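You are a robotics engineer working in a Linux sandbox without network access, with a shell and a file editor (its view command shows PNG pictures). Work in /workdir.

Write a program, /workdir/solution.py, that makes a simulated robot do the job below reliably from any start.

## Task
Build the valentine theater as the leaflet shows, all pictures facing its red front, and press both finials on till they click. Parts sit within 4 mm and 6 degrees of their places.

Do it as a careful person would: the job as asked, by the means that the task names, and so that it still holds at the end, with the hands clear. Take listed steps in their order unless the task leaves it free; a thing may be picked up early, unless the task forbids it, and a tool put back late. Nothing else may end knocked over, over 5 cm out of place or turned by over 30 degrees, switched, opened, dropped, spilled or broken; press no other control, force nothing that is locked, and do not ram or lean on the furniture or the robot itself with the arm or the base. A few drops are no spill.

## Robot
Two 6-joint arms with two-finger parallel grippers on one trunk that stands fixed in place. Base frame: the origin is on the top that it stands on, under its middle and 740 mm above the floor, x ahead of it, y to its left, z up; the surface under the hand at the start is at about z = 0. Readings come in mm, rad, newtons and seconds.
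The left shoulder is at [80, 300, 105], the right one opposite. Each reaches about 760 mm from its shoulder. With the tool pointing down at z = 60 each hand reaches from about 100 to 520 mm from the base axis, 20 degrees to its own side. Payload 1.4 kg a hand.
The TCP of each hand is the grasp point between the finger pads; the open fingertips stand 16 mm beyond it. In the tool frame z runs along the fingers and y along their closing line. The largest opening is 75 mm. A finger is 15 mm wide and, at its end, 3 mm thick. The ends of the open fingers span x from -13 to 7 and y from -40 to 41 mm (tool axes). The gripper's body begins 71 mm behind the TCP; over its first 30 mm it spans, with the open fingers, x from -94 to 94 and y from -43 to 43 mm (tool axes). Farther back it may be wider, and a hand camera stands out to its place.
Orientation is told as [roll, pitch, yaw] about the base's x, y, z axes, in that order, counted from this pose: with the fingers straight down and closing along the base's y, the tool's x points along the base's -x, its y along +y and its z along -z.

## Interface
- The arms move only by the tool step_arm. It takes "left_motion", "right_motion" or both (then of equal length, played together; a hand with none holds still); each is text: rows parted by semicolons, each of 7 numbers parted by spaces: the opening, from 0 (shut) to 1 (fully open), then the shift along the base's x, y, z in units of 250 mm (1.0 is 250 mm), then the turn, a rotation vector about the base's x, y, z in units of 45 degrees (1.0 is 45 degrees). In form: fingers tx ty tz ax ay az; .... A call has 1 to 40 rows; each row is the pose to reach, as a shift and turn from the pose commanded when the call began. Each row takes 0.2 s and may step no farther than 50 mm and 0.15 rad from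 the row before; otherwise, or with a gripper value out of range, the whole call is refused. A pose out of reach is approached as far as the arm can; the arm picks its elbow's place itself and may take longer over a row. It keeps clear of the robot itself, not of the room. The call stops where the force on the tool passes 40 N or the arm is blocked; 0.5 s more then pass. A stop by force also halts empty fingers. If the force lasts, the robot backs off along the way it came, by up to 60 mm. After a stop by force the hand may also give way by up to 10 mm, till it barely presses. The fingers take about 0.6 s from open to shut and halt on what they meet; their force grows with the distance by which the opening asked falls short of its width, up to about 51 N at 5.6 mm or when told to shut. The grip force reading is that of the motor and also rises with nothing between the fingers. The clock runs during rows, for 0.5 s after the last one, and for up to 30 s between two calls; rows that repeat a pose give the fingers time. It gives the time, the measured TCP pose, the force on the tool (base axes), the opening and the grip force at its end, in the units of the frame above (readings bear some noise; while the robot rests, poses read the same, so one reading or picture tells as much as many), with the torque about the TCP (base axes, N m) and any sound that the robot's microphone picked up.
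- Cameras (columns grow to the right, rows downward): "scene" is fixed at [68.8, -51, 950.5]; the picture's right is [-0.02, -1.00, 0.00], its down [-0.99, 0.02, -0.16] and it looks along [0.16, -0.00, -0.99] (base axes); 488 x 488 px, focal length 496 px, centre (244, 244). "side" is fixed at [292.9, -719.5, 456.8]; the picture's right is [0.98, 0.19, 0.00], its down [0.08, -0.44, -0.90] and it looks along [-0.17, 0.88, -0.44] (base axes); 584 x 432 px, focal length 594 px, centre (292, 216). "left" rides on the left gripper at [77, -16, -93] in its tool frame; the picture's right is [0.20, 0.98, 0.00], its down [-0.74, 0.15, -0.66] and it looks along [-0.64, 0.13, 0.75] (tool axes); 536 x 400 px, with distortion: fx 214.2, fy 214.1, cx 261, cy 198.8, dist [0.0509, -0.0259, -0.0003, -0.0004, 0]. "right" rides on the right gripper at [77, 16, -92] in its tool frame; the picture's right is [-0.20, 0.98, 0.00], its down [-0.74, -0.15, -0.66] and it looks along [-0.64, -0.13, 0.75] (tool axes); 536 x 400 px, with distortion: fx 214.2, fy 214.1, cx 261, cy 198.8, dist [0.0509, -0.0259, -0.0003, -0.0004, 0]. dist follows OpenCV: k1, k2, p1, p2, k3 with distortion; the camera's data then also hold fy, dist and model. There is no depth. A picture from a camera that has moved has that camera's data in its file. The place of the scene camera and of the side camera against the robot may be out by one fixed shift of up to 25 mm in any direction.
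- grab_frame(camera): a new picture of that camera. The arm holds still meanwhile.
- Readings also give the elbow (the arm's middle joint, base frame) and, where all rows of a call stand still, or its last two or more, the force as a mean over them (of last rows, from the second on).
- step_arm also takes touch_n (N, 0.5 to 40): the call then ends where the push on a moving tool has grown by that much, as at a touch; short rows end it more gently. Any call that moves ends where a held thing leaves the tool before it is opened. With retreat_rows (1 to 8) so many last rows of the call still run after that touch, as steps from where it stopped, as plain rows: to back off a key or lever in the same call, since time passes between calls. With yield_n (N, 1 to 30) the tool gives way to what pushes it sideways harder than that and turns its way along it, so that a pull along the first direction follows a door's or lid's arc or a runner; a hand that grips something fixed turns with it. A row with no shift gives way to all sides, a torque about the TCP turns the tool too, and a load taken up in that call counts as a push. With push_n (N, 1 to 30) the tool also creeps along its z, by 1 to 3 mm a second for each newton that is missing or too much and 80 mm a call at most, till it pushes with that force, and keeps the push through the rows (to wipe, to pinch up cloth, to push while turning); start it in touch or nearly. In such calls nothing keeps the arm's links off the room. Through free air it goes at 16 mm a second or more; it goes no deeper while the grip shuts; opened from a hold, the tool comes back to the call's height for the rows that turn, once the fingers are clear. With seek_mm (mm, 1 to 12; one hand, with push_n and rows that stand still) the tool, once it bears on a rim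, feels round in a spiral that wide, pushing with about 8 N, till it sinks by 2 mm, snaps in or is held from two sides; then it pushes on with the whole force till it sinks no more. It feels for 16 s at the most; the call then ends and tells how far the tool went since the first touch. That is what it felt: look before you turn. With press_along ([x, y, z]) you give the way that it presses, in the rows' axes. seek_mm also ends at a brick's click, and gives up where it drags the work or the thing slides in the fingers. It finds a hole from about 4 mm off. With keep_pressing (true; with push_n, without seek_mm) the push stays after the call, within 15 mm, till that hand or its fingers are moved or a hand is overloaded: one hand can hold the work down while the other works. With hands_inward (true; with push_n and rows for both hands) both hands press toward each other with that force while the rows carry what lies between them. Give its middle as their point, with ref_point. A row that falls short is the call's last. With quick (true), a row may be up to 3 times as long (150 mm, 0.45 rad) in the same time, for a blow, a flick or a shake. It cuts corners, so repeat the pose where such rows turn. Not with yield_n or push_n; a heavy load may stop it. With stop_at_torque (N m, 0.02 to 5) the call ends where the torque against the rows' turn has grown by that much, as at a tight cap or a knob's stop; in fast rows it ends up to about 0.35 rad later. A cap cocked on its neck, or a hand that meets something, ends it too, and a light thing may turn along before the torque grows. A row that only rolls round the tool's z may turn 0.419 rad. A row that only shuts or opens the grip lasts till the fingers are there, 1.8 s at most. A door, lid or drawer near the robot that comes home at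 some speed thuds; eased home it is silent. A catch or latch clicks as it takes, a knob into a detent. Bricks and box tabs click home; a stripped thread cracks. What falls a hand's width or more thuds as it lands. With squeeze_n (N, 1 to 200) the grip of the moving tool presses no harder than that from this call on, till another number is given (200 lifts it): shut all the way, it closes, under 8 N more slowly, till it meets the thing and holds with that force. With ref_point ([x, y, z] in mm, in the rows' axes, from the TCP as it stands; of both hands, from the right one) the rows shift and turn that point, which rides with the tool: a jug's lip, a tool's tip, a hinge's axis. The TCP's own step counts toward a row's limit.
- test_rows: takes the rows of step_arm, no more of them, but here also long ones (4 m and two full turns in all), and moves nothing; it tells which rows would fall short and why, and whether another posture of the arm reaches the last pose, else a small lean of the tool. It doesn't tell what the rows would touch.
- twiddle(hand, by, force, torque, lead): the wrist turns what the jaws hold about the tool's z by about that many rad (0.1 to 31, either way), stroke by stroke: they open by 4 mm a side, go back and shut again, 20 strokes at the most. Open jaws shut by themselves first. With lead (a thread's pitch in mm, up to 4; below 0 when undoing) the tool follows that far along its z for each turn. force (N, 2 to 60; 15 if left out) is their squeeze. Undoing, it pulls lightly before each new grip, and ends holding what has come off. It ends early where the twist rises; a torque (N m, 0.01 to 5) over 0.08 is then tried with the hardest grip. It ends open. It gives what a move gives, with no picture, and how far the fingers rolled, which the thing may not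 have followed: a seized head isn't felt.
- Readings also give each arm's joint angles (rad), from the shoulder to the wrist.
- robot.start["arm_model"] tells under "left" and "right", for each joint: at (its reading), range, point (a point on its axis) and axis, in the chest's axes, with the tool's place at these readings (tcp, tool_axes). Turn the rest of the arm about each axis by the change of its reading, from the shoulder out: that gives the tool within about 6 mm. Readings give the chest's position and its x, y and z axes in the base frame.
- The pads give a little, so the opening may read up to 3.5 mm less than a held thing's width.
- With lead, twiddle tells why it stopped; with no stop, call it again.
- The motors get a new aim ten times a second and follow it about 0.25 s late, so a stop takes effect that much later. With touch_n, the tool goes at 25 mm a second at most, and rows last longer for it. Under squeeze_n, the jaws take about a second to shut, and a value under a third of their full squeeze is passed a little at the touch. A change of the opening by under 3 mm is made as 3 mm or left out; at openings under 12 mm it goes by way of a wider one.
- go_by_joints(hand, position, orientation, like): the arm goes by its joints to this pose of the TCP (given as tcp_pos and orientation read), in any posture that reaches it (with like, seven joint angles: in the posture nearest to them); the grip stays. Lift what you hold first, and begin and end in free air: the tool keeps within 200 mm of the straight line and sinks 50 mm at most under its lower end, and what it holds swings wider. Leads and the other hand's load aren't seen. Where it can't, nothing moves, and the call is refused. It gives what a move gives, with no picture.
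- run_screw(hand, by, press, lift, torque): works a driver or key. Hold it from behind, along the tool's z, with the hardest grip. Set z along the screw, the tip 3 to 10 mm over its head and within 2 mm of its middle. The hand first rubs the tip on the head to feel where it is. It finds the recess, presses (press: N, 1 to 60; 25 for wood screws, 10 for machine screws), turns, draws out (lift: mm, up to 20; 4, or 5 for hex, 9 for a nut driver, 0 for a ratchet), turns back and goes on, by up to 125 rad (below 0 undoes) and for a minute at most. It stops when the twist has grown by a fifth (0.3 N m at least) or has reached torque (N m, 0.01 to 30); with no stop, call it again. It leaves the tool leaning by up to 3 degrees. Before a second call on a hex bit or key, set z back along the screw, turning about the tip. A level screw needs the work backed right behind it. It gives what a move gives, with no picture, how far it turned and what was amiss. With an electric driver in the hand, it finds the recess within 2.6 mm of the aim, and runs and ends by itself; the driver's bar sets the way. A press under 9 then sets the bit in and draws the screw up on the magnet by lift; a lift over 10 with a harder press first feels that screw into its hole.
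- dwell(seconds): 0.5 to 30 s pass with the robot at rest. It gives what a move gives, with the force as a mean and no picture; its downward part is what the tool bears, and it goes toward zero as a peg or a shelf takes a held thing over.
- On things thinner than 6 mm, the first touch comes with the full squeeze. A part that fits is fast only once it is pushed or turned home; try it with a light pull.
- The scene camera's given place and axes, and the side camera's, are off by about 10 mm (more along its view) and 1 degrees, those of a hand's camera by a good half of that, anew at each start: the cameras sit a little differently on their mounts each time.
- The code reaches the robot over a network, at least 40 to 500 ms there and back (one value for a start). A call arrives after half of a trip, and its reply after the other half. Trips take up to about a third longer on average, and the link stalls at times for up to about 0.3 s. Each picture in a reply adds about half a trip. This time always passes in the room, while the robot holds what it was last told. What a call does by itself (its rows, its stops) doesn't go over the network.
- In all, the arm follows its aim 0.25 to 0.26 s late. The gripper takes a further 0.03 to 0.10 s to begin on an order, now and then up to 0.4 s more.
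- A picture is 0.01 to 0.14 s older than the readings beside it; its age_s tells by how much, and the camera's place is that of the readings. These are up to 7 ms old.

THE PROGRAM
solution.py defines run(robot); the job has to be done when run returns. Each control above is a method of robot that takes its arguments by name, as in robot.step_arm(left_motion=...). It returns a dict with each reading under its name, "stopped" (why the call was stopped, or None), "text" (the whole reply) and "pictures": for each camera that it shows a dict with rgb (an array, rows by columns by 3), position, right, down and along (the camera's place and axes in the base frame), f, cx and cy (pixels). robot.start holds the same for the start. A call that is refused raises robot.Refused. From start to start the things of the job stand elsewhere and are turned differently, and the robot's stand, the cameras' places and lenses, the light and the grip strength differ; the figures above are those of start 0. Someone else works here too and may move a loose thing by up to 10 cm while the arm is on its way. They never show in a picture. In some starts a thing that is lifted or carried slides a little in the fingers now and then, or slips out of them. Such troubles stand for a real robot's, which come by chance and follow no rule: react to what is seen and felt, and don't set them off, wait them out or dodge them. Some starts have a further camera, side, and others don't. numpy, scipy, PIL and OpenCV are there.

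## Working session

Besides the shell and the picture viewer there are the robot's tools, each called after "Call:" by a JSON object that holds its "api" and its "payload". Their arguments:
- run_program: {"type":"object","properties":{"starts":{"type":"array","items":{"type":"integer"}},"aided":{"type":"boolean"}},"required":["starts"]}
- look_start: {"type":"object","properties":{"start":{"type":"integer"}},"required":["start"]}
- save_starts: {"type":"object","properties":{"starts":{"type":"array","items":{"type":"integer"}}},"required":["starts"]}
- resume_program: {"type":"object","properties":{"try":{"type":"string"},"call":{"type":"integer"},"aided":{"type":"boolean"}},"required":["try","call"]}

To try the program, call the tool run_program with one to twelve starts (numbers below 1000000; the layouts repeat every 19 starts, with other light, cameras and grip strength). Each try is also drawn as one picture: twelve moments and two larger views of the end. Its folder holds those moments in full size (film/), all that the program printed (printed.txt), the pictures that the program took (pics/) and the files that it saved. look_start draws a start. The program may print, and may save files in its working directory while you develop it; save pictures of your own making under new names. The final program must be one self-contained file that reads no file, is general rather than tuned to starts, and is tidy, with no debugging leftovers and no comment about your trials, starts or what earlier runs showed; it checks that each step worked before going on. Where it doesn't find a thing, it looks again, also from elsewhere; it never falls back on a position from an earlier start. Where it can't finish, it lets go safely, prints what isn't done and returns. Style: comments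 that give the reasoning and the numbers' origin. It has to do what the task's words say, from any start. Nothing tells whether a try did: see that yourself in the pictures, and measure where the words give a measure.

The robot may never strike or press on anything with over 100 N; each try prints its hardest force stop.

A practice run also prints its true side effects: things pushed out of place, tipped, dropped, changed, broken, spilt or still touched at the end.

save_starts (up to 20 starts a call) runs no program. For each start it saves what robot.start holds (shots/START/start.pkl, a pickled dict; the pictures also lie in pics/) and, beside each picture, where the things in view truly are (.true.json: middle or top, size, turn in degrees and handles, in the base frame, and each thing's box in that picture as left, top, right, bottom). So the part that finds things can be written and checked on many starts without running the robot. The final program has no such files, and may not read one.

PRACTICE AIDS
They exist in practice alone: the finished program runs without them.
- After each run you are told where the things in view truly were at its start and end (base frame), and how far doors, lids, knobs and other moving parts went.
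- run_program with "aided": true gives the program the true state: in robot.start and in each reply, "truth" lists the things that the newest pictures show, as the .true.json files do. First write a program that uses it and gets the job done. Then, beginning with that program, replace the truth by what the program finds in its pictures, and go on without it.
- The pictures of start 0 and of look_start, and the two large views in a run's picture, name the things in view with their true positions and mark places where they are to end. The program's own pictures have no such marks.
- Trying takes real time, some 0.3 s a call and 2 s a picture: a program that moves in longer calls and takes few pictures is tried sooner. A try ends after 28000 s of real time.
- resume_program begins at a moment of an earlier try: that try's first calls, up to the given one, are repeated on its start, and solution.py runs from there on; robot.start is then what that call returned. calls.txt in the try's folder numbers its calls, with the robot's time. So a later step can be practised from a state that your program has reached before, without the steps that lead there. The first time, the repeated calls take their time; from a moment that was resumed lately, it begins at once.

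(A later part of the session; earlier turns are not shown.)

```bash
cd /workdir && cat src/k_job.py
```

```text
# ---------------------------------------------------------------- the job

STEPS = ('wall_a', 'wall_b', *CARDS, 'roof', 'finial_a', 'finial_b', 'cat', 'heart')  # as in the leaflet
SHEETS = (*CARDS, 'cat', 'heart')
# The parts that have no holder: their colour, the poses that they can lie in, and two points of theirs by
# which poses are told apart.
FINIAL = ('gold', [shift(0, 0, BOARD_TOP)] + [lying(a) for a in range(0, 360, 15)], [(0, 0, 0), (0, 0, 34)])
LOOSE = dict(roof=('red', [pose(rz(a), (0, 0, BOARD_TOP)) for a in range(-90, 90, 3)], [(66, 80, 0), (-66, -80, 0)]),
             finial_a=FINIAL, finial_b=FINIAL)
# Offsets (x, y, turn in degrees) to try when a part stays on its slot's rim, which takes it from about 1 mm off.
PECKS = np.array([(0, 0, 0), (0, 0, 0), (0.8, 0.6, 0), (-0.8, -0.6, 0), (0.8, -0.6, 0.5), (-0.8, 0.6, -0.5),
                  (1.6, 1.3, 0), (-1.6, -1.3, 0), (1.6, -1.3, 0), (-1.6, 1.3, 0)])
# How a part may have moved since it was seen: in the fingers, on the board, as it was let go, and in a fall.
SLID, PUSHED = spread((3, 0.7, 3), (1.5, 4, 1.5)), spread((3, 3, 0), (0, 0, 3))
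RELEASED, FALLEN = spread((1, 1, 3), (2, 2, 1)), spread((6, 6, 3), (3, 3, 5))
SEATED = spread((0.35, 0.35, 0.15), (0.15, 0.15, 0.3))  # a part's play in its seat
# A sheet sways by up to LEAN degrees in its holder, whose slot is 12 mm deep and 1 mm wider than it.
LEAN, LEANT = 4.7, spread((0.3, 0.3, 0), (0, 2, 0.2))


class Place:
    """Where a part is to go: its possible poses as the belief has them now, the things that these depend on,
    and how far above them it first meets a rim."""

    def __init__(self, poses, anchors, depth):
        self.poses, self.anchors, self.depth = poses, anchors, depth
        self.rise, self.resting = depth + 13, anchors == ['board']

    def way_out(self, T):
        """The tool's poses on its way off a part that it has put here."""
        return from_above(T)[::-1] if self.resting else withdrawal(T)


def seat_of(belief, part):
    """The part's place in the theater.  The right wall is turned round, so that its grooves face inward."""
    at = belief.pose

    def across(x, y, z):
        """The frame midway between this point of the left wall and its mirror image on the right one."""
        left, right = apply(at('wall_b'), (x, y, z)), apply(at('wall_a'), (-x, y, z))
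        return pose(rz(math.atan2(right[0] - left[0], left[1] - right[1]) / DEG), (left + right) / 2)

    height, walls = WALL_TOP - SLOT_FLOOR, ['wall_a', 'wall_b']
    if part in walls:
        T = shift(MIDDLE, WALL_Y, SLOT_FLOOR) if part == 'wall_b' else pose(rz(180), (MIDDLE, -WALL_Y, SLOT_FLOOR))
        return Place(lambda: [at('stage') @ T], ['stage'], STAGE_TOP - SLOT_FLOOR)
    if part in CARDS:
        x, depth = GROOVE_STEP * (2 - CARDS.index(part)), WALL_TOP - STAGE_TOP
        return Place(lambda: [across(x, -0.8, height) @ shift(0, 0, -depth)], walls, depth)
    if part == 'roof':
        return Place(lambda: [across(0, PEG_Y - WALL_Y, height) @ pose(rz(a)) for a in (0, 180)], walls, 18)
    if part == 'cat':
        return Place(lambda: [at('stage') @ shift(-70.05, -30, SLOT_FLOOR)], ['stage'], STAGE_TOP - SLOT_FLOOR)
    if part == 'heart':  # the roof may lie either way round, but the heart is to face the front
        turn = 180 * (at('roof')[0, :3] @ at('stage')[0, :3] < 0)
        return Place(lambda: [at('roof') @ pose(rz(turn), (0, 0, 4.5))], ['roof'], 15.5)
    wall, peg = 'wall_b' if part == 'finial_a' else 'wall_a', (0, PEG_Y - WALL_Y, ROOF_TOP - SLOT_FLOOR)
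    return Place(lambda: [pose(rz(a), apply(at(wall), peg)) for a in range(0, 360, 15)], [wall], 13.5)


def grounded(part, T):
    """The pose T, raised or lowered onto the board or the table; over the board's edge, in between."""
    marks = apply(T, LOOSE[part][2])
    share = np.clip(off_board(marks.mean(0)) / (0.4 * norm(np.subtract(*marks))), 0, 1)
    foot = 0 if T[2, 2] > 0.5 else lying(0)[2, 3] - BOARD_TOP
    return pose(T[:3, :3], (*T[:2, 3], BOARD_TOP * (1 - share) + foot))


def landed(belief, part, T):
    """Where a part comes to rest that falls straight down from T.  The roof tips till its middle is lowest."""
    foot = 0.95 * SHAPES[part].cloud[SHAPES[part].cloud[:, 2] == 0]  # on its very rim it would not stay
    blocks = Blocks([(belief.pose(name), ranges) for name in belief.things() if name != part
                     for ranges in SHAPES[name].boxes[:1 if name == 'room' else None]])
    falls = (blocks.distance(apply(T, foot)[:, None] - np.outer(np.arange(600), (0, 0, 1))) < 0.5).argmax(1)
    if part != 'roof':
        return shift(0, 0, -falls.min()) @ T
    x, y, z = apply(T, foot).T
    plane = linprog((0, 0, 1), -np.c_[x - T[0, 3], y - T[1, 3], np.ones(len(x))], falls - z, bounds=(None, None)).x
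    return pose(rot(np.arctan((plane[1], -plane[0], 0))) @ rz(heading(T)), (*T[:2, 3], plane[2]))


def rest_at(belief, part, T, grasp):
    """A place on the board, in the open or in one of the holders there, which are 12 mm high.  With a rough grasp
    it is the tool that goes as planned, however the part has turned in the fingers."""
    holders = Blocks([(np.eye(4), ranges) for ranges in SHAPES['board'].boxes[1:]])
    return Place(lambda: [T @ grasp.T @ belief.value[part] if grasp.rough and part in belief.holder else T], ['board'],
                 12 * (part not in LOOSE and holders.distance(apply(T, SHAPES[part].cloud)).min() < 2))


def tipped(end, degrees, inset):
    """A wall, against its level pose: tipped about its foot's corner at this end (1 or -1), and set back from there."""
    return shift(end * (62 - inset), 0, 0) @ pose(ry(end * degrees)) @ shift(-end * 62, 0, 0)


class Job:
    def __init__(self, robot):
        self.belief = Belief()
        self.hands = Hands(robot, self.belief)
        self.eyes = Eyes(self.hands)
        self.built = ['stage']
        # Where to begin looking for the loose parts: the free patches left and right of the stage's front.
        self.last_seen = {part: np.array([-90.0, 200 if part == 'roof' else -125]) for part in LOOSE}
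        self.missed_at = np.full(2, np.inf)
        self.taken = None  # how the held part sat in the fingers at first

    def prepare(self):
        find_board(self.belief, self.hands.robot.start)
        for hand in SIDE:
            self.eyes.rise(hand)
        for hand in SIDE:
            self.eyes.calibrate(hand)
            self.clear_away(hand)

    def clear_away(self, *hands):
        """Parks these hands, or both: high up, and as far as there is room swung outward, off the other arm's way
        and the scene camera's view.  A hand that has no free way is tried again after the other."""
        belief = self.belief
        for hand in hands or (*SIDE, 'left'):
            stands = np.array([(SIDE[hand] * swing, -0.25, 1.5, 1.17, 0, 0) for swing in (0.65, 0.9, 0.4, 0.1, -0.2)])
            room = np.minimum(self.hands.space(hand).clearance(stands), 40)
            T = Links(belief.value[hand + ' base'], stands[room.argmax()]).tool()
            if norm(gap(T, belief.tool(hand))[:3]) > 30:
                with contextlib.suppress(Trouble):
                    self.hands.travel(hand, T)

    def spot(self, part, view, radius):
        """Looks for a loose part by its colour, round where it was last seen.  Tells whether it is as believed,
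        as far as this view shows; if not, it is moved in the belief, or forgotten."""
        belief, (colour, rests, marks) = self.belief, LOOSE[part]
        others = {name: body for name, body in belief.bodies(view.name).items() if name != part}
        was, size = belief.value.get(part), 2 if part == 'roof' else 1

        def scan(middle, reach, step, *more):
            """The scores of its poses round middle, and the best pose."""
            poses = [grounded(part, shift(*middle, 0) @ rest) for rest in rests] + list(more)
            poses = [shift(*-middle, 0) @ T for T in poses]
            scores = cover(view, others, SHAPES[part].solids, colour, poses, middle, reach, step * size)
            k, *cell = np.unravel_index(scores.argmax(), scores.shape)
            x, y = middle + step * size * (np.array(cell) - len(scores[0]) // 2)
            return scores, grounded(part, shift(x, y, 0) @ poses[k])

        _, roughly = scan(self.last_seen[part], radius, np.clip(radius / 70, 1.5, 2.2))
        scores, T = scan(apply(roughly, marks).mean(0)[:2], 18, 0.8)
        if was is not None:
            stays = scan(apply(was, marks).mean(0)[:2], 18, 0.8, was)[0][-1]
            stays = stays[(slice(len(stays) // 2 - 3, len(stays) // 2 + 4),) * 2].max()
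            shown = bare(view, apply(was, SHAPES[part].cloud), others)[0].mean()
            twins = [was, was @ pose(rz(180))]  # the roof looks the same either way round
            near = any(np.linalg.norm(apply(T, marks) - apply(twin, marks), axis=1).max() < 8 for twin in twins)
            if stays < 0.45 or not near: say('spot?', part, view.name, 'stays %.2f shown %.2f best %.2f' % (stays, shown, scores.max()), near)  #dev
            if (near or scores.max() < max(0.35, stays + 0.05)) and stays > 0.4 * shown - 0.1:
                return True
        belief.forget(part)
        say('spot', part, view.name, round(float(scores.max()), 2), T[:3, 3], round(heading(T)), 'lying' if T[2, 2] < 0.5 else '')
        if scores.max() > 0.35:
            # It may lean on something: a finial on the board's edge, the roof on whatever is under it.
            leans = abs(off_board(apply(T, marks).mean(0))) < norm(np.subtract(*marks)) / 2
            if part == 'roof':
                T = landed(belief, part, shift(0, 0, 30) @ T)
                leans = leans or T[2, 2] < 0.9999
            belief.put(part, T, spread((2.5, 2.5, 0.1 + leans), (0.1 + 2 * leans, 0.1 + 2 * leans, 10 / size ** 2)))
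            belief.see([view], [part])
            self.last_seen[part] = apply(belief.pose(part), marks).mean(0)[:2]
        return False

    def survey(self):
        """With both arms out of the way, looks from above at what may have been moved."""
        self.clear_away()
        belief, views = self.belief, self.eyes.look('scene')
        for part in SHEETS:
            if part in belief.value and part not in self.built:
                belief.loosen([part], LEANT / 9)
        self.eyes.follow(views, (self.built, PUSHED), (self.built, 10 * PUSHED))
        for part in LOOSE:
            if part not in belief.value or belief.pose(part)[2, 3] < WALL_TOP - 10:  # not on top of the theater
                for radius in (150, 320):
                    self.spot(part, views[0], radius)
                    if part in belief.value:
                        break

    def search(self, part):
        """Looks with the hands' cameras for a part that the scene camera doesn't show."""
        for hand in (*SIDE, *SIDE):
            for T in self.eyes.vantages(hand, np.r_[self.last_seen[part], 20], (260, 320), 50, 2):
                with contextlib.suppress(Trouble):
                    self.hands.travel(hand, T, margin=40)
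                    views = self.eyes.look(hand)
                    self.belief.see(views)
                    self.spot(part, views[0], 150)
                if part in self.belief.value:
                    return
            self.clear_away(hand)
        raise Trouble(f'the {part} is nowhere in sight')

    def sight(self, part, hand):
        """Makes sure, with the hand that is about to touch it, where the part is."""
        views, T = self.eyes.look(hand), self.belief.pose(part)
        moves = [([part], PUSHED)] + [([part], FALLEN)] * (part == 'roof')
        if part in SHEETS:  # seen edge on, a sheet shows other edges if it leans the other way
            poses = [pose(rz(heading(T)) @ ry(lean), T[:3, 3]) for lean in (-LEAN, 0, LEAN)]
            moves = [([part], LEANT)] + [([part], LEANT / 4, P) for P in poses]
        fits = self.eyes.follow(views, *moves)
        say('approach', part, np.round(fits[part], 2), tw(gap(self.belief.pose(part), T)))
        # The hand's shadow can hide the colour, so a part that was found again at the same place is trusted.
        where = self.last_seen.get(part)
        met = fits[part][0] > 0.5 and fits[part][1] > 20
        if part in LOOSE and not met and norm(where - self.missed_at) > 5 and not self.spot(part, views[0], 25):
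            self.missed_at = where
            raise Trouble(f'the {part} is not where it was seen')

    def sweep(self, part, hand, tools):
        self.hands.grip[hand] = Planner.FORK
        self.hands.travel(hand, tools[0])
        self.sight(part, hand)
        self.hands.settle(hand, tools[1], 1.0, 1.0)
        self.hands.slide(hand, *tools[2:], step=3)
        self.belief.forget(part)
        self.last_seen[part] = tools[-1][:2, 3]

    def take(self, part, hand, grasp):
        belief, hands = self.belief, self.hands
        hands.grip[hand] = grasp.opening
        hands.travel(hand, from_above(belief.pose(part) @ grasp.T)[0])
        for k in (1, 2):
            self.sight(part, hand)
            way = from_above(belief.pose(part) @ grasp.T)
            hands.settle(hand, way[k - 1], 1.5, 1.0)
            hands.settle(hand, way[k], 1.0, 0.7)
        T = inv(belief.tool(hand)) @ belief.pose(part)
        width = hands.fingers(hand, 0, squeeze_n=grasp.squeeze)
        say('width', width, hands.reply[hand + '_grasp_force'], hands.reply[hand + '_ft_force'], tw(gap(T, inv(grasp.T))))
        if not max(1.0, grasp.width - 4 - 20 * grasp.rough) < width < grasp.width + 3 + 8 * grasp.rough:
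            hands.fingers(hand, grasp.opening)
            if part in LOOSE:
                belief.forget(part)
            raise Trouble(f'the fingers closed to {width:.0f} mm on the {part}')
        # The pads center the part between them, and turn a plate flat against them.
        x, _, z = apply(T, grasp.spot)
        ball = part.startswith('finial')
        R = T[:3, :3] if ball else rot(np.cross(T[:3, :3] @ grasp.T[:3, 1], (0, 1, 0))) @ T[:3, :3]
        belief.holder[part] = hand
        belief.set(part, pose(R, (x, 0, z)) @ inv(shift(*grasp.spot)), spread(0, 0))
        belief.loosen([part], spread((0.9, 0.3, 0.9), (0.6, 0.8, 0.6)) + ball * spread(0, 1)
                      + grasp.rough * spread((2, 0.5, 0.5), (2, 2, 12)))
        self.taken = belief.value[part]

    def slips(self, part):
        """The ways in which the held part may have moved: a little any way, or well down in the fingers."""
        down, doubt = self.belief.tool(self.belief.holder[part])[2, :3], SLID / 4
        doubt[:3, :3] += 4 ** 2 * np.outer(down, down)
        depths = () if part.startswith('finial') else (0, 8, 16, 24) if part.startswith('wall') else (0, 8)
        return [([part], SLID)] + [([part], doubt, self.belief.sunk(part, self.taken, mm)) for mm in depths]

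    def draw_out(self, part, hand):
        """Lifts the held part straight up till it is clear of all, and looks how it sits in the fingers."""
< truncated lines 258-299 >
..., 1, 1)
            hands.play(hand, hands.line(hand, [nudge(goal, give * aside) @ inv(belief.value[part])], 4))
            height = belief.pose(part)[2, 3] - seat[2, 3]
            behind = belief.pose(part)[2, 3] - goal[2, 3]
            met = hands.lift(hand) > (limit if height > 2.2 else 3) or behind > 0.8 * limit
            log.append((round(float(height), 1), round(float(belief.pose(part)[2, 3] - goal[2, 3]), 1), round(hands.lift(hand), 1)))  #dev
            if met:
                break
        say('feel', met, log[-9:], 'max', max(f[2] for f in log), tw(gap(belief.pose(part), seat)))
        self.jolt()
        return height, met

    def jolt(self):
        """The stage stands loose, so a touch may have shifted all that is built, and each part within its play."""
        self.belief.loosen(self.built, spread((0.3, 0.3, 0), (0, 0, 0.15)))
        for part in self.built[1:]:
            self.belief.loosen([part], spread((0.1, 0.1, 0), (0.05, 0.03, 0.03)))

    def check(self, part, wide=False):
        """Looks with both hands how the held part and the theater stand to each other; if wide, from above too."""
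        before = self.belief.value[part]  #dev
        views = self.eyes.look(*SIDE, *['scene'] * wide)
        self.eyes.follow(views, *self.slips(part), *[(self.built, size * PUSHED) for size in (1, 10)[:1 + wide]])
        say('check', np.round(self.eyes.fits[part], 2), 'moved', tw(gap(self.belief.value[part], before)), 'since taken', gap(self.belief.value[part], self.taken)[:3])

    def hover(self, part, hand, goal, rim):
        """Brings the part down to goal.  It may have slid in the fingers, so it goes by steps that would press with
        7 N at the most.  If it meets the rim early, that tells how far it has slid, and it is lifted again."""
        belief, hands = self.belief, self.hands
        if belief.pose(part)[2, 3] < goal[2, 3] - 3:
            hands.slide(hand, shift(0, 0, goal[2, 3] - belief.pose(part)[2, 3]) @ belief.tool(hand))
        start = belief.pose(part)
        twist = gap(goal, start)
        count = max(1, math.ceil(-twist[2] / 3.5))
        for k in range(1, count + 1):
            shares = np.minimum(1, np.array((3, 3, 1, 3, 3, 3)) * k / count)  # lined up after a third of the way
            hands.slide(hand, nudge(start, twist * shares) @ inv(belief.value[part]))
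            if hands.lift(hand) > 4:
                over = apply(belief.pose(part), SHAPES[part].cloud)[:, 2].min() - rim
                say('EARLY', round(over, 1), hands.reply[hand + '_ft_force'])
                belief.value[part] = belief.sunk(part, belief.value[part], np.clip(over, 0, 25))
                belief.loosen([part], SLID)
                self.jolt()
                hands.slide(hand, shift(0, 0, 10) @ belief.tool(hand))
                return False
        return True

    def enter(self, part, hand, place, k):
        """Gets the part's foot past the rim, by light touches: from some 6 N on it would turn in the fingers.
        The cat, which is held by its edges, turns at any touch.  A wall is as long as its slot, so it goes in
        by the corner nearer the hand, is drawn to the slot's end, and is set level there.
        At a touch the wrist gives away from the arm: a card then slides off the near wall's rim, but drags the
        far wall along, with hardly any force.  So it keeps to the near side of its 0.7 mm of play."""
        belief, hands, depth = self.belief, self.hands, place.depth
        near = -np.sign(inv(belief.value[part])[:2, 2])  # the part's ends toward the hand
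        grooved = part in CARDS and not place.resting
        lean = shift(0, 0.35 * near[1] * grooved, 0)
        moves = [(z, lean) for z in np.arange(0, -6.1, -1.2)]
        if part.startswith('wall') and not place.resting:
            lean = tipped(near[0], 4, 3)
            moves = ([(z, lean) for z, _ in moves[:5]]
                     + [(-4.8, tipped(near[0], a, -2.5)) for a in (4, 2.4, 1.6, 0.8, 0)] + moves[5:])

        def over(height, offset=np.eye(4), turn=0):
            return offset @ shift(0, 0, depth + height) @ place.poses()[k] @ pose(rz(turn))

        for number, (x, y, turn) in enumerate(PECKS * belief.rng.choice((-1, 1), 3)):
            for _ in range(4):
                arrived = self.hover(part, hand, over(8) @ lean, over(0)[2, 3])
                self.check(part, wide=number % 4 == 2)
                if arrived and np.abs(gap(belief.pose(part), over(8) @ lean) * (1, 1, 1, 60, 60, 60)).max() < 3:
                    break
            else:
                raise Trouble(f"the {part} doesn't come to rest over its place")
            say('hover', np.array((x, y, turn)), 'off', tw(gap(belief.pose(part), over(8) @ lean)))
            if depth == 0:
                return
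            seat = over(-depth, shift(x, y, 0), turn)
            for height in (5, 3.2, 1.8):
                hands.slide(hand, shift(0, 0, depth + height) @ seat @ lean @ inv(belief.value[part]))
            height, met = self.feel(part, hand, seat, [shift(0, 0, depth + z) @ seat @ T for z, T in moves], 4.5)
            dragged = grooved and norm(gap(belief.pose(part), seat)[:2]) > 2.2
            if not dragged and (not met or height < depth - 3.8):
                return
            hands.play(hand, hands.line(hand, [shift(0, 0, depth + 7 - height) @ belief.tool(hand)], 4))
        raise Trouble(f"the {part} doesn't go into its place")

    def lower(self, part, hand, place, k, short):
        """Slides the part home, or to short of there.  A part that stops a little higher is askew, and drops home
        once let go.  A card that stops much higher runs beside a groove, and more force would spread the walls."""
        belief, hands = self.belief, self.hands
        for allowed in (2.2, 2.2, 5):
            seat = shift(0, 0, short) @ place.poses()[k]
            now = belief.pose(part)[2, 3] - seat[2, 3]
            heights = [*np.arange(now - 4, 25, -9), *np.arange(min(now - 2, 22), 4.5, -3),
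                       *np.arange(min(now - 1, 4), -1.5 if short else -7, -1.5)]
            goals = [shift(0, 0, z) @ seat for z in heights or [0]]
            height, _ = self.feel(part, hand, seat, goals, 4.5 + allowed / 1.5, 0.4)
            eased = shift(0, 0, height) @ seat @ inv(belief.value[part])  # takes the push off
            hands.play(hand, hands.line(hand, [eased]))
            if -4.5 < height < allowed or place.depth == 0:
                return
            belief.strain(hand)
            if height > 15:
                break
            self.check(part)
            say('lowered', tw(gap(belief.pose(part), place.poses()[k])))
        raise Trouble(f'the {part} stops {height:.0f} mm above its place')

    def press(self, part, hand, place, k):
        """Presses a finial down its peg till it clicks.  The wrist is so soft that an aim straight down would
        drag the theater sideways, so the aim is set off by what each joint gives."""
        belief, hands = self.belief, self.hands
        seat = place.poses()[k]
        self.feel(part, hand, seat, [shift(0, 0, z) @ seat for z in np.arange(5.5, 0, -1.2)], 3)
        tool, drift, clicked = belief.tool(hand), np.zeros(6), False
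        for newtons in np.arange(3, 34, 1.5):
            sunk = shift(0, 0, min(0, belief.tool(hand)[2, 3] - tool[2, 3])) @ tool
            hands.play(hand, [nudge(hands.as_read(hand, sunk, newtons * (SERVO + FLEX)), drift)] * 2)
            drift += 0.4 * gap(hands.as_read(hand, sunk, newtons * FLEX), hands.reading[hand]) * (1, 1, 0, 1, 1, 1)
            say('press', newtons, tw(gap(belief.pose(part), seat)), np.array(hands.reply[hand + '_ft_force']), tw(drift))
            if 'snap' in hands.reply.get('heard', '') or 'click' in hands.reply.get('heard', ''):
                clicked = True
                break
        gone = clicked * (tool[2, 3] - (seat @ inv(belief.value[part]))[2, 3])
        hands.play(hand, hands.line(hand, [shift(0, 0, 0.5 - gone) @ tool], 4))  # takes the push off
        say('eased', tw(gap(belief.pose(part), seat)), np.array(hands.reply[hand + '_ft_force']))
        for _ in range(4):
            self.jolt()
        if not clicked:
            raise Trouble(f"the {part} doesn't click")

    def set_down(self, part, hand, grasp, place):
        belief, hands = self.belief, self.hands
        self.draw_out(part, hand)
        k = self.bring(part, hand, grasp, place)
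        mark(self, part + ' over')
        self.enter(part, hand, place, k)
        if part.startswith('finial') and not place.resting:
            self.press(part, hand, place, k)
        else:
            self.lower(part, hand, place, k, grasp.short * (not place.resting))
        belief.put(part, place.poses()[k], SEATED)
        hands.fingers(hand, grasp.opening)
        hands.slide(hand, *place.way_out(belief.tool(hand))[1:])
        mark(self, 'left')
        self.confirm(part, OTHER[hand], place, k)

    def confirm(self, part, watcher, place, k):
        """Looks whether a part that was let go has stayed down in its place.  From low down, the edges behind a
        card can pass for its own, so a doubt is settled from higher up."""
        belief, resting = self.belief, place.resting
        for sure in (False, True):
            belief.put(part, place.poses()[k], SEATED + resting * PUSHED / 9)
            cloud = apply(belief.pose(part), SHAPES[part].cloud)
            if sure:
                top = np.r_[cloud.mean(0)[:2], cloud[:, 2].max()]
                self.eyes.watch(watcher, top, [([part], RELEASED)], lambda trial: trial.rows(part)[:3],
                                lowest=top[2] + 100)
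            theater = self.built + [part] * (not resting)
            fit = self.eyes.follow(self.eyes.look(*SIDE), ([part], RELEASED), (theater, PUSHED))[part]
            height = belief.pose(part)[2, 3] - place.poses()[k][2, 3]
            say('left', part, np.round(fit, 2), tw(gap(belief.pose(part), place.poses()[k])))
            if resting:
                self.last_seen[part] = cloud.mean(0)[:2]
                return
            if height < 3 or fit[0] < 0.4 or part.startswith('finial'):  # a finial has clicked
                self.built.append(part)
                return
        raise Trouble(f'the {part} stands {height:.0f} mm too high')

    def advance(self, part):
        """Brings the part to its seat, or to where it can be taken in a better way."""
        belief = self.belief
        self.survey()
        mark(self, part)
        if part not in belief.value:
            self.search(part)
        seat = seat_of(belief, part)
        planner = Planner(belief, part, seat)
        plan = planner.plan()
        if plan is None and part.startswith('finial'):
            say('PLAN sweep')
            return self.sweep(part, *planner.sweep())
        if plan is None:
            raise Trouble(f'no hand can bring the {part} to its place')
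        hand, grasp, rest = plan
        say('PLAN', part, hand, desc(grasp), grasp.short, grasp.rough, None if rest is None else (rest[:2, 3], round(heading(rest))), planner.note)
        self.take(part, hand, grasp)
        source = rest_at(belief, part, belief.pose(part), grasp)
        # If it won't go to its place as it is held, it is put back, to be taken anew.
        for place in [seat if rest is None else rest_at(belief, part, rest, grasp)] * 3 + [source] * 2:
            try:
                return self.set_down(part, hand, grasp, place)
            except Dropped as trouble:
                self.report(trouble)
                return self.recover(part, hand, grasp, seat, source)
            except Trouble as trouble:
                if part not in belief.holder:
                    raise
                self.report(trouble)
        self.let_go(part, hand, grasp.opening)
        raise Trouble(f'the {part} could not be put back')

    def recover(self, part, hand, grasp, seat, source):
        """Looks for a part that has slipped out: right under the hand, in its seat, and where it came from."""
        belief, hands = self.belief, self.hands
        mark(self, 'dropped')
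        T = landed(belief, part, belief.pose(part))
        places = [P for P in (*seat.poses()[:2], *source.poses())
                  if norm(gap(P, T)[:2]) < 10 and abs(gap(P, T)[5]) < 0.2]
        belief.put(part, T, RELEASED)
        hands.fingers(hand, grasp.opening)
        self.back_off()
        views = self.eyes.look(*SIDE, 'scene')
        moves = ([part], FALLEN), *[([part], RELEASED, P) for P in places], (self.built, PUSHED)
        fit = self.eyes.follow(views, *moves)[part]
        say('recover', np.round(fit, 2), T[:3, 3], tw(gap(belief.pose(part), T)))
        self.last_seen[part] = apply(belief.pose(part), SHAPES[part].cloud).mean(0)[:2]
        off = min(norm(gap(belief.pose(part), P) * (1, 1, 1, 40, 40, 40)) for P in seat.poses())
        if fit[0] < 0.35:
            belief.forget(part)
        elif off < 2.5 and not part.startswith('finial'):
            self.built.append(part)

    def let_go(self, part, hand, opening):
        """Lowers the held part till it touches something, and leaves it there."""
        belief, hands = self.belief, self.hands
        height = apply(belief.pose(part), SHAPES[part].cloud)[:, 2].min()
        with contextlib.suppress(Trouble):
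            hands.play(hand, hands.line(hand, [shift(0, 0, -height) @ belief.tool(hand)]), touch_n=8)
        belief.put(part, belief.pose(part), PUSHED + RELEASED)
        hands.fingers(hand, opening)

    def back_off(self):
        """Takes a hand that is close to things up from them."""
        for hand in SIDE:
            if self.hands.space(hand).clearance(self.belief.angles_for(hand, self.belief.tool(hand)))[0] < 8:
                with contextlib.suppress(Trouble):
                    self.hands.slide(hand, shift(0, 0, 22) @ self.belief.tool(hand))

    def build(self, part):
        """Tells whether the part got to its seat."""
        for _ in range(12):
            if part in self.built or part not in (*LOOSE, *self.belief.value):
                break
            try:
                self.advance(part)
            except Trouble as trouble:
                self.report(trouble)
                self.back_off()
        return part in self.built

    @staticmethod
    def report(trouble):
        say('trouble', trouble)
        print(f'Setback: {trouble}.')


def run(robot):
    job = Job(robot)
    try:
        job.prepare()
        for part in STEPS:
            # Up to the roof, each part would shut out the one before it; what comes after stands by itself.
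            if not job.build(part) and 'roof' not in job.built:
                break
            say('cpu', round(time.process_time()))
        job.clear_away()
    except Trouble as trouble:
        job.report(trouble)
    missing = [part for part in STEPS if part not in job.built]
    print('Not in place: ' + ', '.join(missing) if missing else 'The theater is built.')
```

```bash
cd /workdir && sed -n 255,302p src/k_job.py; cat src/g_hands.py
```

```text
    def draw_out(self, part, hand):
        """Lifts the held part straight up till it is clear of all, and looks how it sits in the fingers."""
        belief, space = self.belief, self.hands.space(hand)
        cloud = apply(belief.pose(part), SHAPES[part].cloud)
        up = next((up for up in range(2, 150, 4) if space.blocks.distance(cloud + (0, 0, up)).min() > 10), 26)
        self.hands.slide(hand, self.hands.raised(hand, shift(0, 0, min(up, 26)) @ belief.tool(hand), max(up - 14, 12)))
        before = belief.value[part]  #dev
        self.eyes.follow(self.eyes.look(hand), *self.slips(part))
        say('lifted', up, np.round(self.eyes.fits[part], 2), tw(gap(belief.value[part], before)), belief.opening[hand])

    def bring(self, part, hand, grasp, place):
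        """Carries the part over its place and has the other hand look on.  Gives the number of the pose taken."""
        belief, hands = self.belief, self.hands
        held = copy.copy(grasp)
        held.T = inv(belief.value[part])
        grade, k = Planner(belief, part, place).best_seat(hand, held)
        say('bring', round(grade, 2), k)
        if grade == 0:
            raise Trouble(f'as the {part} is held, its place is out of reach')
        hands.travel(hand, hands.raised(hand, shift(0, 0, place.rise) @ place.poses()[k] @ held.T, 14), margin=26)

        def rows(trial):
            """How the state shifts the part's corners against what it is to meet."""
            own, foot = trial.rows(part), trial.pose(part)[:3, 3]
            levers = np.c_[[1, 1, 0.5, 25, 25, 50 * (not part.startswith('finial'))]]
            return np.concatenate([(own - carry(foot - trial.pose(anchor)[:3, 3]) @ trial.rows(anchor)) * levers
                                   for anchor in place.anchors])

        tool = shift(0, 0, grasp.short) @ place.poses()[k] @ held.T
        stations = tool, place.way_out(tool)[-1], shift(0, 0, place.rise / 2 - grasp.short) @ tool
        below = [(T, ranges) for T in stations for ranges in hand_boxes(hand, grasp.opening)]
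        mouth = place.poses()[k][:3, 3] + (0, 0, place.depth + 5)
        self.eyes.watch(OTHER[hand], mouth, [([part], SLID), (place.anchors, PUSHED)], rows, below)
        self.check(part)  # while it is still above the pegs, which the middle card clears by only 0.5 mm
        return k

    def feel(self, part, hand, seat, goals, limit, give=0.0):
        """Takes the part through these poses, told against its seat, till it pushes with limit newtons (3, once
        it is down) or stays behind by as much, at 2 N a millimetre.  It gives way sideways by a share of what
        it is pushed aside.  Tells how high it then is, and whether it met anything."""
        belief, hands = self.belief, self.hands
        log = []  #dev
        for goal in goals:
            aside = gap(belief.pose(part), goal) * (1, 1, 0, 1, 1, 1)
            hands.play(hand, hands.line(hand, [nudge(goal, give * aside) @ inv(belief.value[part])], 4))
            height = belief.pose(part)[2, 3] - seat[2, 3]
            behind = belief.pose(part)[2, 3] - goal[2, 3]

# ---------------------------------------------------------------- moving and looking

class Trouble(Exception):
    """A step didn't work."""


class Dropped(Trouble):
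    """A part has left the fingers."""


ROW = np.r_[[250.0] * 3, [45 * DEG] * 3]  # the units of step_arm's rows
OPEN = 75.0


def tool_reading(reply, hand):
    """The tool's pose as the motors have it, in the robot's base frame."""
    return pose(Rotation.from_euler('xyz', reply[hand + '_orientation']).as_matrix() @ DOWN, reply[hand + '_tcp_pos'])


class Hands:
    """Moves the hands to true poses in the board's frame, and keeps the belief up to date."""

    def __init__(self, robot, belief):
        self.robot, self.belief = robot, belief
        self.reading, self.reply = {}, None
        self.note(robot.start)
        self.aim = dict(self.reading)  # what the next call's rows count from, in the terms of the readings
        self.grip = dict(left=OPEN, right=OPEN)
        self.lenses = {hand: View(hand + ' camera', robot.start['pictures'][hand]) for hand in SIDE}

    def note(self, reply):
        self.reply = reply
        for hand in SIDE:
            self.reading[hand] = tool_reading(reply, hand)
            self.belief.read_arm(hand, solve(FIRST_JOINT[hand], self.reading[hand]), reply[hand + '_gripper_width'])

    def play(self, hand, aims, **options):
        """Commands these poses, one a row."""
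        for k in range(0, len(aims), 40):
            rows = [(self.grip[hand] / OPEN, *gap(T, self.aim[hand]) / ROW) for T in aims[k:k + 40]]
            text = '; '.join(' '.join(f'{v:.5f}' for v in row) for row in rows)
            try:
                self.note(self.robot.step_arm(**{hand + '_motion': text}, **options))
            except self.robot.Refused as refusal:
                raise Trouble(f'a move of the {hand} hand was refused: {refusal}') from refusal
            self.aim[hand] = aims[k:k + 40][-1]
            empty = self.belief.opening[hand] < 0.8 or 'left the tool' in str(self.reply['stopped'])
            if empty and hand in self.belief.holder.values():
                self.aim[hand] = self.reading[hand]
                raise Dropped(f'a part slipped out of the {hand} hand')
            if self.reply['stopped'] or any('out of reach' in key for key in self.reply):
                self.aim[hand] = self.reading[hand]
                raise Trouble(f'the {hand} hand was stopped: {self.reply["stopped"] or "out of reach"}')

    def glide(self, hand, aims):
        """Plays aims in free air.  The arm comes to rest a little off its aim, about half of it by chance;
        counting the next rows from nearer to where it is makes up for the other half."""
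        self.play(hand, aims)
        if not self.touches(hand):
            self.aim[hand] = nudge(self.aim[hand], 0.6 * gap(self.reading[hand], self.aim[hand]))

    def as_read(self, hand, T, give=0.0):
        """What the readings say when the tool truly is at T.  With give (a push in N times the joints' give):
        where they would have to be aimed for the tool to press straight down there."""
        q = self.belief.angles_for(hand, nudge(T, -self.belief.value[hand + ' slack']))
        return Links(FIRST_JOINT[hand], q - give * Links(FIRST_JOINT[hand], q).jacobian()[2] / 1000).tool()

    def line(self, hand, tools, step=6.0):
        """Aims along straight lines from the present aim through these true poses, about step mm a row."""
        aims = [self.aim[hand]]
        for T in tools:
            start = aims[-1]
            twist = gap(self.as_read(hand, T), start)
            count = 1 + int(max(norm(twist[:3]), 300 * norm(twist[3:])) / step)
            aims += [nudge(start, twist * (k + 1) / count) for k in range(count)]
        return aims[1:]

    def slide(self, hand, *tools, step=6.0):
        """Goes straight through free air."""
        self.glide(hand, self.line(hand, tools, step))

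    def settle(self, hand, T, mm=0.4, degrees=0.3, tries=4):
        """Works the tool to T against the joints' friction."""
        for _ in range(tries):
            off = gap(T, self.belief.tool(hand))
            if norm(off[:3]) < mm and norm(off[3:]) < degrees * DEG:
                break
            self.slide(hand, T)

    def space(self, hand, **more):
        """The room for this hand as it is now, with what it holds."""
        belief = self.belief
        held = [apply(belief.value[part], SHAPES[part].cloud) for part in belief.holder if belief.holder[part] == hand]
        return Space(belief, hand, max(belief.opening[hand], self.grip[hand]), held[0] if held else None, **more)

    def way(self, hand, T, margin=16.0):
        return self.space(hand).route(self.belief.angles[hand], self.belief.angles_for(hand, T), margin)

    def travel(self, hand, T, margin=16.0):
        """Goes round whatever is in the way."""
        margins = sorted({margin, 16.0, 8.0}, reverse=True)
        way = next(filter(None, (self.way(hand, T, least) for least in margins)), None)
        if way is None:
            raise Trouble(f'no free way for the {hand} hand')
        aims = []
        for a, b in zip(way, way[1:]):
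            # Each stretch starts and ends slowly, so that the arm, which trails its aim, cuts no corner.
            # At its fastest a row goes 42 mm or 0.13 rad (0.185 between the axes), within step_arm's limits.
            L = Links(FIRST_JOINT[hand], np.linspace(a, b, 21))
            length = max(np.linalg.norm(np.diff(L.tcp, axis=0), axis=1).max() / 42,
                         np.linalg.norm(np.diff(L.R, axis=0), axis=(1, 2)).max() / 0.185)
            count = int(20 * length * math.pi / 2) + 2
            shares = (1 - np.cos(math.pi * np.arange(1, count + 1) / count)) / 2
            aims += [Links(FIRST_JOINT[hand], a + (b - a) * share).tool() for share in shares]
        self.glide(hand, aims)

    def lift(self, hand):
        """The upward force on the tool (N)."""
        return self.reply[hand + '_ft_force'][2]

    def touches(self, hand):
        """In free air the force reads 0 with a noise of 0.85 N along each axis."""
        return norm(self.reply[hand + '_ft_force']) > 4.5

    def raised(self, hand, T, mm):
        """The tool pose T made higher by up to mm, as far as the arm reaches."""
        poses = (shift(0, 0, z) @ T for z in np.arange(mm, 0, -3))
        return next((U for U in poses if leeway(self.belief.angles_for(hand, U)) > 0.04), T)

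    def fingers(self, hand, opening, **options):
        self.grip[hand] = opening
        self.play(hand, [self.aim[hand]] * 3, **options)
        return self.belief.opening[hand]

    def view(self, camera):
        picture = self.robot.grab_frame(camera=camera)['pictures'][camera]
        return View(camera + ' camera', picture)
```

```bash
cd /workdir && cat src/f_space.py src/j_grasps.py
```

```text
# ---------------------------------------------------------------- keeping clear

REACH = np.array([400, 400, 350, 220, 170, 100])  # about how many mm of the hand a radian of each joint moves


def hand_balls(hand, opening):
    """Balls (x, y, z, radius) that cover a hand, in its tool frame."""
    finger = np.c_[FINGER_CLOUD + (0, opening / 2, 0), np.zeros(len(FINGER_CLOUD))]
    return np.r_[finger, finger * (1, -1, 1, 1), PALM_BALLS, [(80, -16 * SIDE[hand], -110, 27)]]


def hand_boxes(hand, opening):
    """Boxes that cover a hand, in its tool frame."""
    cuts = (15.5, 5, -5, -14, -23, -32, -42, -52, -62)
    back, outer = (np.interp(-np.array(cuts[1:]), -FINGER[:, 0], FINGER[:, k]) for k in (1, 4))
    y = -16 * SIDE[hand]
    fingers = [((x, 7), (-w, w), (z1, z0)) for x, w, z0, z1 in zip(back, outer + opening / 2, cuts, cuts[1:])]
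    return fingers + [((-95, 8), (-48, 48), (-92, -59)), ((-95, -10), (-33, 33), (-205, -92)),
                      ((-10, 60), (-25, 25), (-136, -104)), ((56, 104), (y - 24, y + 24), (-134, -86))]


class Blocks:
    """A set of boxes, each given as (pose, ranges)."""

    def __init__(self, boxes):
        ranges = np.array([ranges for _, ranges in boxes], float)
        self.axes = np.concatenate([T[:3, :3] for T, _ in boxes], 1).astype(np.float32)
        self.middles = (np.array([T[:3, 3] @ T[:3, :3] for T, _ in boxes]) + ranges.mean(2)).ravel().astype(np.float32)
        self.halves = (np.diff(ranges).ravel() / 2).astype(np.float32)

    def distance(self, points):
        """From each point to the nearest box."""
        local = points.reshape(-1, 3).astype(np.float32) @ self.axes - self.middles
        out = np.maximum(np.abs(local) - self.halves, 0) ** 2
        return np.sqrt((out[:, 0::3] + out[:, 1::3] + out[:, 2::3]).min(1)).reshape(points.shape[:-1])


class Space:
    """The room that one arm has, with this opening and with the load (points in the tool frame) in its hand.
    Things named in without are left out, and so is the other arm if it is named there."""

    def __init__(self, belief, hand, opening, load=None, without=(), more=()):
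        self.belief, self.hand, self.base = belief, hand, belief.value[hand + ' base']
        self.balls = hand_balls(hand, opening)
        if load is not None:
            self.balls = np.r_[self.balls, np.c_[load, np.zeros(len(load))]]
        other = OTHER[hand]
        boxes = [(belief.pose(name), ranges) for name in belief.things() for ranges in SHAPES[name].boxes
                 if name not in without and belief.holder.get(name) != hand]
        boxes += [belief.mast, (belief.value[other + ' base'], ((-65, 65), (-65, 65), (-105, 50))), *more]
        if other not in without:
            links = belief.links(other)
            boxes += [(belief.tool(other), ranges) for ranges in hand_boxes(other, belief.opening[other])]
            boxes += [(pose(getattr(links, link), start), LINK_BOXES[link])
                      for link, start in (('upper', links.shoulder), ('fore', links.elbow), ('last', links.wrist))]
        self.blocks = Blocks(boxes)
        self.own = Blocks([(np.eye(4), LINK_BOXES['upper'])]), Blocks([(self.base, ((-65, 65), (-65, 65), (-105, 50)))])

    def clearance(self, Q):
        """The least distance to anything, for each row of true joint angles."""
        L = Links(self.base, np.atleast_2d(Q))
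        hand = L.tcp[:, None] + self.balls[:, :3] @ L.R.transpose(0, 2, 1)
        arm = np.stack([L.knuckle, L.knuckle - 55 * L.last[..., 0], (L.shoulder + L.elbow) / 2]
                       + [L.elbow + (L.wrist - L.elbow) * share for share in (0, 0.25, 0.5, 0.75, 1)], 1)
        near = np.minimum.reduce([self.blocks.distance(hand), self.own[1].distance(hand),
                                  self.own[0].distance((hand - L.shoulder[:, None]) @ L.upper)])
        # The first joint's axis counts too: with the wrist over it, the robot's own solver swings the arm round.
        ahead = ((L.knuckle - self.base[:3, 3]) * L.swing[..., 0]).sum(1)
        return np.minimum.reduce([(near - self.balls[:, 3]).min(1), self.blocks.distance(arm).min(1) - 48, ahead - 45])

    def rating(self, tools):
        """How well the arm can take these tool poses: the least leeway of its joints, and the least clearance."""
        Q = np.array([solve(self.base, T) for T in tools])
        free = min(leeway(q - self.belief.value[self.hand + ' joints']) for q in Q)
        return free, float(self.clearance(Q).min()) if free > 0 else 0.0

    def route(self, start, goal, margin):
        """Joint angles (as read) to go through from start to goal, or None.  Two trees grow toward each other.
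        Near either end, where the hand is among things, it is enough not to come closer than it is there."""
        offset = self.belief.error(self.hand, goal) / 2 + self.belief.error(self.hand, start) / 2
        ends, rng = np.array([start, goal]), self.belief.rng
        least = 0.75 * self.clearance(ends + offset)

        def free(a, b):
            """How far from a to b the way is clear, as a share."""
            shares = np.linspace(0, 1, 2 + int(norm((b - a) * REACH) / 9))[1:]
            for k in range(0, len(shares), 12):
                Q = a + (b - a) * shares[k:k + 12, None]
                needed = np.minimum(margin, (least + 0.1 * np.linalg.norm((Q[:, None] - ends) * REACH, axis=2)).min(1))
                bad = np.flatnonzero(self.clearance(Q + offset) < needed)
                if len(bad):
                    return max(0, k + bad[0] - 1) / len(shares)
            return 1.0

        def grow(tree, toward):
            nearest = min(tree, key=lambda way: norm((way[-1] - toward) * REACH))
            share = free(nearest[-1], toward)
            if share > 0:
                tree.append(nearest + [nearest[-1] + (toward - nearest[-1]) * share])
            return share

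        trees = [[start]], [[goal]]
        way = [start, goal] if free(start, goal) == 1 else None
        for k in range(0 if way else 600):
            first, second = trees[k % 2], trees[1 - k % 2]
            near = first[rng.integers(len(first))][-1]
            if k % 3 == 0:  # upward is where there most often is room
                twist = np.r_[rng.normal((0, 0, 90), 40), rng.normal(0, 0.15, 3)]
                toward = solve(self.base, nudge(Links(self.base, near).tool(), twist))
            else:
                toward = near + (second[0][0] - near) * rng.uniform(0, 0.6)
                toward += rng.normal(size=6) * rng.uniform(0.05, 0.5)
            toward = np.clip(toward, LIMITS[:, 0] + 0.04, LIMITS[:, 1] - 0.04)
            if grow(first, toward) > 0 and grow(second, first[-1][-1]) == 1:
                way = trees[0][-1] + trees[1][-1][-2::-1]
                break
        if way is None:
            return None
        short = [way.pop(0)]
        while way:
            k = next(k for k in range(len(way) - 1, -1, -1) if k == 0 or free(short[-1], way[k]) == 1)
            short, way = short + [way[k]], way[k + 1:]
        return short

# ---------------------------------------------------------------- how to hold each part

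LYING = 84.4  # a finial's tilt on its side, from its ball's and its foot's radius


def slant(closing, tilt, roll=0):
    """The tool's axes.  At closing 0 the fingers shut along y; tilt leans them toward +x, roll toward +y."""
    return rz(closing) @ ry(-tilt) @ rx(roll) @ DOWN


class Grasp:
    """A way to hold a part: the tool's pose in the part's frame, what lies between the pads, and how wide the
    fingers go on and off it.  The spot comes to lie past the TCP by deep; the pads' middle is at 5 mm.
    With short, the part is let go that far above its seat.  A rough grasp only serves to move it elsewhere."""

    def __init__(self, R, spot, width, opening, cost=0.0, squeeze=200, deep=5, short=0, rough=False):
        self.T = pose(R, np.array(spot) - deep * R[:, 2])
        self.spot, self.width, self.opening, self.cost = spot, width, opening, cost
        self.squeeze, self.short, self.rough = squeeze, short, rough


def grasps(part):
    """The arms get a tool no higher than 170 mm unless it is tilted, so most grasps are.  Plates are held by
    their faces, near the top, the tool tilted in their plane."""
    along_x, along_y = (90, -90), (0, 180)
    # The farther down a plate is held, the more it can slide before it is lost.
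    if part.startswith('wall'):
        return [Grasp(slant(c, tilt), (x, 0, z), 13, 34, abs(x) / 100 + abs(tilt - 40) / 200 + (z - 98) / 30)
                for c in along_y for tilt in range(10, 80, 10) for x in (-20, 0, 20) for z in (98, 106)]
    if part in CARDS:
        # Where the hand would meet a wall, the grooves guide the card down the last bit by themselves.
        return [Grasp(slant(c, tilt), (0, y, z), 3, 15, abs(y) / 100 + cost, short=short)
                for c in along_x for tilt in range(25, 70, 3) for y in range(-39, 40, 13)
                for z, short, cost in ((92, 0, 0), (98, 0, 0.2), (92, 14, 0.8), (98, 14, 0.9), (86, 28, 1.0))]
    if part == 'roof':
        return ([Grasp(slant(c, tilt), (0, y, 20), 18, 42, abs(y) / 100)
                 for c in along_x for tilt in range(10, 60, 6) for y in (-18, 0, 18)]
                + [Grasp(slant(c, tilt), (0, 0, 20), 60, OPEN, 0.4) for c in along_y for tilt in range(10, 60, 6)])
    if part == 'heart':
        return [Grasp(slant(c, tilt), (0, y, z), 3, 20, 0.1 * (y != 0) + abs(tilt - 40) / 300) for c in along_x
                for tilt in range(15, 95, 10) for y, z in ((0, 43), (-15, 46), (15, 46))]
    if part == 'cat':
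        # In its slot it stands too near the roof for a finger behind it, so it has to be held by its edges there.
        return ([Grasp(slant(c, tilt), (0, 0, z), 22, 42, squeeze=25)
                 for c in along_y for tilt in range(35, 80, 5) for z in (49.5, 68)]
                + [Grasp(slant(c, tilt), (0, 0, 64), 3, 18) for c in along_x for tilt in range(-10, 70, 10)])
    # A finial is held at the fingers' ends, or these would meet the board beside one that lies.  Where there is
    # little room, a lying one is taken askew, which turns it a bit, or from end to end.
    ball, tilts = (0, 0, BALL_Z), (-15, 0, 12, 24, 36)
    square = [Grasp(slant(c, tilt), ball, 20, 36, abs(abs(tilt) - 35) / 200, deep=9)
              for c in range(0, 360, 15) for tilt in range(25, 130, 10)]
    oblique = [Grasp(ry(-LYING) @ slant(c + askew, tilt, roll), ball, 20, 29 + abs(askew) / 5,
                     (abs(askew) + abs(roll)) / 100, deep=9 + abs(tilt) / 15 + abs(roll) / 5, rough=True)
               for c in along_y for askew in range(-45, 46, 15) for tilt in tilts
               for roll in ((-12, 0, 12) if abs(tilt) < 13 else (0,))]
    endwise = [Grasp(ry(-LYING) @ slant(c + askew, tilt), (0, 0, 17), 34, 45,
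                     0.4 + abs(askew) / 50, deep=9 + abs(tilt) / 15, rough=True)
               for c in along_x for askew in (-12, 0, 12) for tilt in tilts]
    return square + oblique + endwise


def from_above(T):
    """The tool's poses on its way down to T, and up from it."""
    return [shift(0, 0, z) @ T for z in (26, 13, 0)]


def withdrawal(T):
    """The tool's poses on its way off a seated part."""
    return [shift(0, 0, 24 * share) @ T @ shift(0, 0, -20 * share) for share in (0, 0.3, 0.6, 1)]


def lying(degrees):
    """A finial on its side, its ball toward this heading and its middle over the origin."""
    return pose(rz(degrees) @ ry(LYING), (0, 0, BOARD_TOP + 9.6)) @ shift(0, 0, -17)


def off_board(point):
    """How far a point lies beyond the board's edge; below 0 on the board."""
    return float((np.abs(point[:2]) - (160, 300)).max())


class Planner:
    """Chooses hands and grasps so that a part gets to its place, which it enters from above."""
    FORK = 10  # the opening for pushing: two points of touch steer better than one

    def __init__(self, belief, part, place):
        self.belief, self.part, self.grasps = belief, part, grasps(part)
        self.spaces, self.known = {}, {}
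        self.seats, self.place = place.poses(), place
        self.others = Blocks([(belief.pose(name), ranges) for name in belief.things() if name != part
                              for ranges in SHAPES[name].boxes[name in ('room', 'board'):]])  # all but the ground

    def grade(self, hand, opening, tools, top):
        """From 0 (won't do) to 2 (joints and fingers have all the room that they need); top need only be reached."""
        key = (hand, opening, len(tools), *np.round(np.ravel([top, tools[0]]), 1))  # poses repeat on a round part
            if key[:2] not in self.spaces:
                self.spaces[key[:2]] = Space(self.belief, hand, opening, without=(self.part, OTHER[hand]))
            space = self.spaces[key[:2]]
            high = leeway(solve(space.base, top) - self.belief.value[hand + ' joints'])
            free, clear = space.rating(tools) if high > 0 else (0, 0)
            self.known[key] = (min(free / 0.3, high / 0.3, 1) + min(clear / 8, 1)) * (free > 0 and clear > 1.5)

    def best_seat(self, hand, grasp):
        """The grade of the seat that this hand reaches best with this grasp, and its number."""
        grades = [self.grade(hand, grasp.opening, self.place.way_out(shift(0, 0, grasp.short) @ T),
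                             shift(0, 0, self.place.rise) @ T)
                  for T in (seat @ grasp.T for seat in self.seats)]
        return max(grades), int(np.argmax(grades))

    def reach(self, hand, grasp, P):
        """The grade for taking the part at P, or for putting it down there; lower if the hand's camera can't see it."""
        tools = from_above(P @ grasp.T)
        grade = self.grade(hand, grasp.opening, tools, tools[0])
        if grade > 0:
            eye = apply(tools[1], self.belief.value[hand + ' camera'][:3, 3])
            grade *= 0.7 if self.others.distance(np.linspace(eye, apply(P, grasp.spot), 16)[:-2]).min() < 4 else 1
        return grade

    def best(self, P, grades):
        """The best (worth, hand, grasp) for reaching the part at P, among grasps that have these other grades."""
        plans = [(0, None, None)]
        for hand in SIDE:
            for k in np.flatnonzero(grades[hand]):
                pair = self.reach(hand, self.grasps[k], P), grades[hand][k]
                if pair[0] > 0:
                    plans.append((1 + min(pair) + 0.2 * max(pair) - self.grasps[k].cost, hand, self.grasps[k]))
        return max(plans, key=lambda plan: plan[0])

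    def rests(self):
        """Other places where the part could be put down for a while.  A finial gets room to roll a little."""
        rng, now, rolls = self.belief.rng, self.belief.pose(self.part), self.part.startswith('finial')
        if self.part in ('cat', 'heart'):
            yield from (shift(x, y, BOARD_TOP) for x in RACK.values() for y in (-150, -240))
        for _ in range(100000 * self.part.startswith(('wall', 'finial', 'roof'))):
            turn = rng.uniform(0, 360)
            P = lying(turn) if rolls else pose(rz(turn), (0, 0, BOARD_TOP))
            P = shift(*rng.uniform((-150, -290), (150, 290)), 0) @ P
            cloud = apply(P, SHAPES[self.part].cloud)
            if ((np.abs(cloud[:, :2]) < np.subtract((152, 292), 10 * rolls)).all() and norm(P[:2, 3] - now[:2, 3]) < 400
                    and self.others.distance(cloud).min() > 14 + 10 * rolls):
                yield P

    def plan(self):
        """The hand and grasp to pick the part up with, and where to put it down and take it anew if no grasp
        serves both where it is and at its seat.  None if that can't be done either."""
        now = self.belief.pose(self.part)
        seating = {hand: [0 if grasp.rough else self.best_seat(hand, grasp)[0] for grasp in self.grasps]
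                   for hand in SIDE}
        worth, hand, grasp = self.best(now, seating)
        if worth > 0:
            self.note = round(worth, 2)  #dev
            return hand, grasp, None
        picking = {hand: np.array([self.reach(hand, grasp, now) for grasp in self.grasps]) for hand in SIDE}
        best = (0,)
        for number, rest in enumerate(self.rests() if np.any(list(picking.values())) else ()):
            if best[0] > max(0, 3.1 - number / 1000) or number > 3000:
                break
            first = self.best(rest, picking)
            if first[0] > best[0]:
                worth = min(first[0], self.best(rest, seating)[0])
                best = (worth, *first[1:], rest) if worth > best[0] else best
        self.note = round(best[0], 2), number if len(best) > 1 else 0  #dev
        return best[1:] or None

    def sweep(self):
        """For a finial that can't be taken where it is: a hand, and the tool's poses that push it to more room."""
        rng, P = self.belief.rng, self.belief.pose(self.part)
        cloud, middle = apply(P, SHAPES[self.part].cloud), apply(P, (0, 0, 17))
        middle[2] = 9.6 + BOARD_TOP * (off_board(middle) < 0)
        tips = hand_balls('left', self.FORK)[:2 * len(FINGER_CLOUD), :3]
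        least, best = min(9, self.others.distance(middle[None])[0] - 1), (0,)
        for _ in range(6000):
            way, length = rz(rng.uniform(0, 360))[:, 0], rng.uniform(20, 120)
            track = middle + np.outer(np.linspace(0, length, 13), way)
            low, high = self.others.distance(track[-1] + np.array([(0, 0, 0), (0, 0, 70)]))
            worth = min(low, 35) + min(high, 100) / 2 - length / 20
            at_edge = off_board(track[-1]) * np.sign(off_board(middle)) < 15
            if worth < best[0] or at_edge or self.others.distance(track).min() < least:
                continue
            R = slant(rng.uniform(0, 360), rng.uniform(-15, 35), rng.uniform(-35, 35))
            T = pose(R, middle - R @ (0, 0, 10))
            ends = apply(T, tips)
            T = shift(0, 0, middle[2] - 6.6 - ends[:, 2].min()) @ T  # the fingertips 3 mm over the ground
            behind = (cloud @ way).min() - (ends[ends[:, 2] < ends[:, 2].min() + 18] @ way).max()
            tools = from_above(shift(*(behind - 5) * way) @ T)
            tools += [shift(*(behind * way + point - middle)) @ T for point in track[1:]]
            tools.append(shift(0, 0, 26) @ shift(*-3 * way) @ tools[-1])
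            for hand in SIDE:
                if self.grade(hand, self.FORK, tools, tools[0]) > 0.6:
                    best = worth, hand, tools
        if best[0] == 0:
            raise Trouble(f'no hand can get at the {self.part}')
        return best[1:]
```

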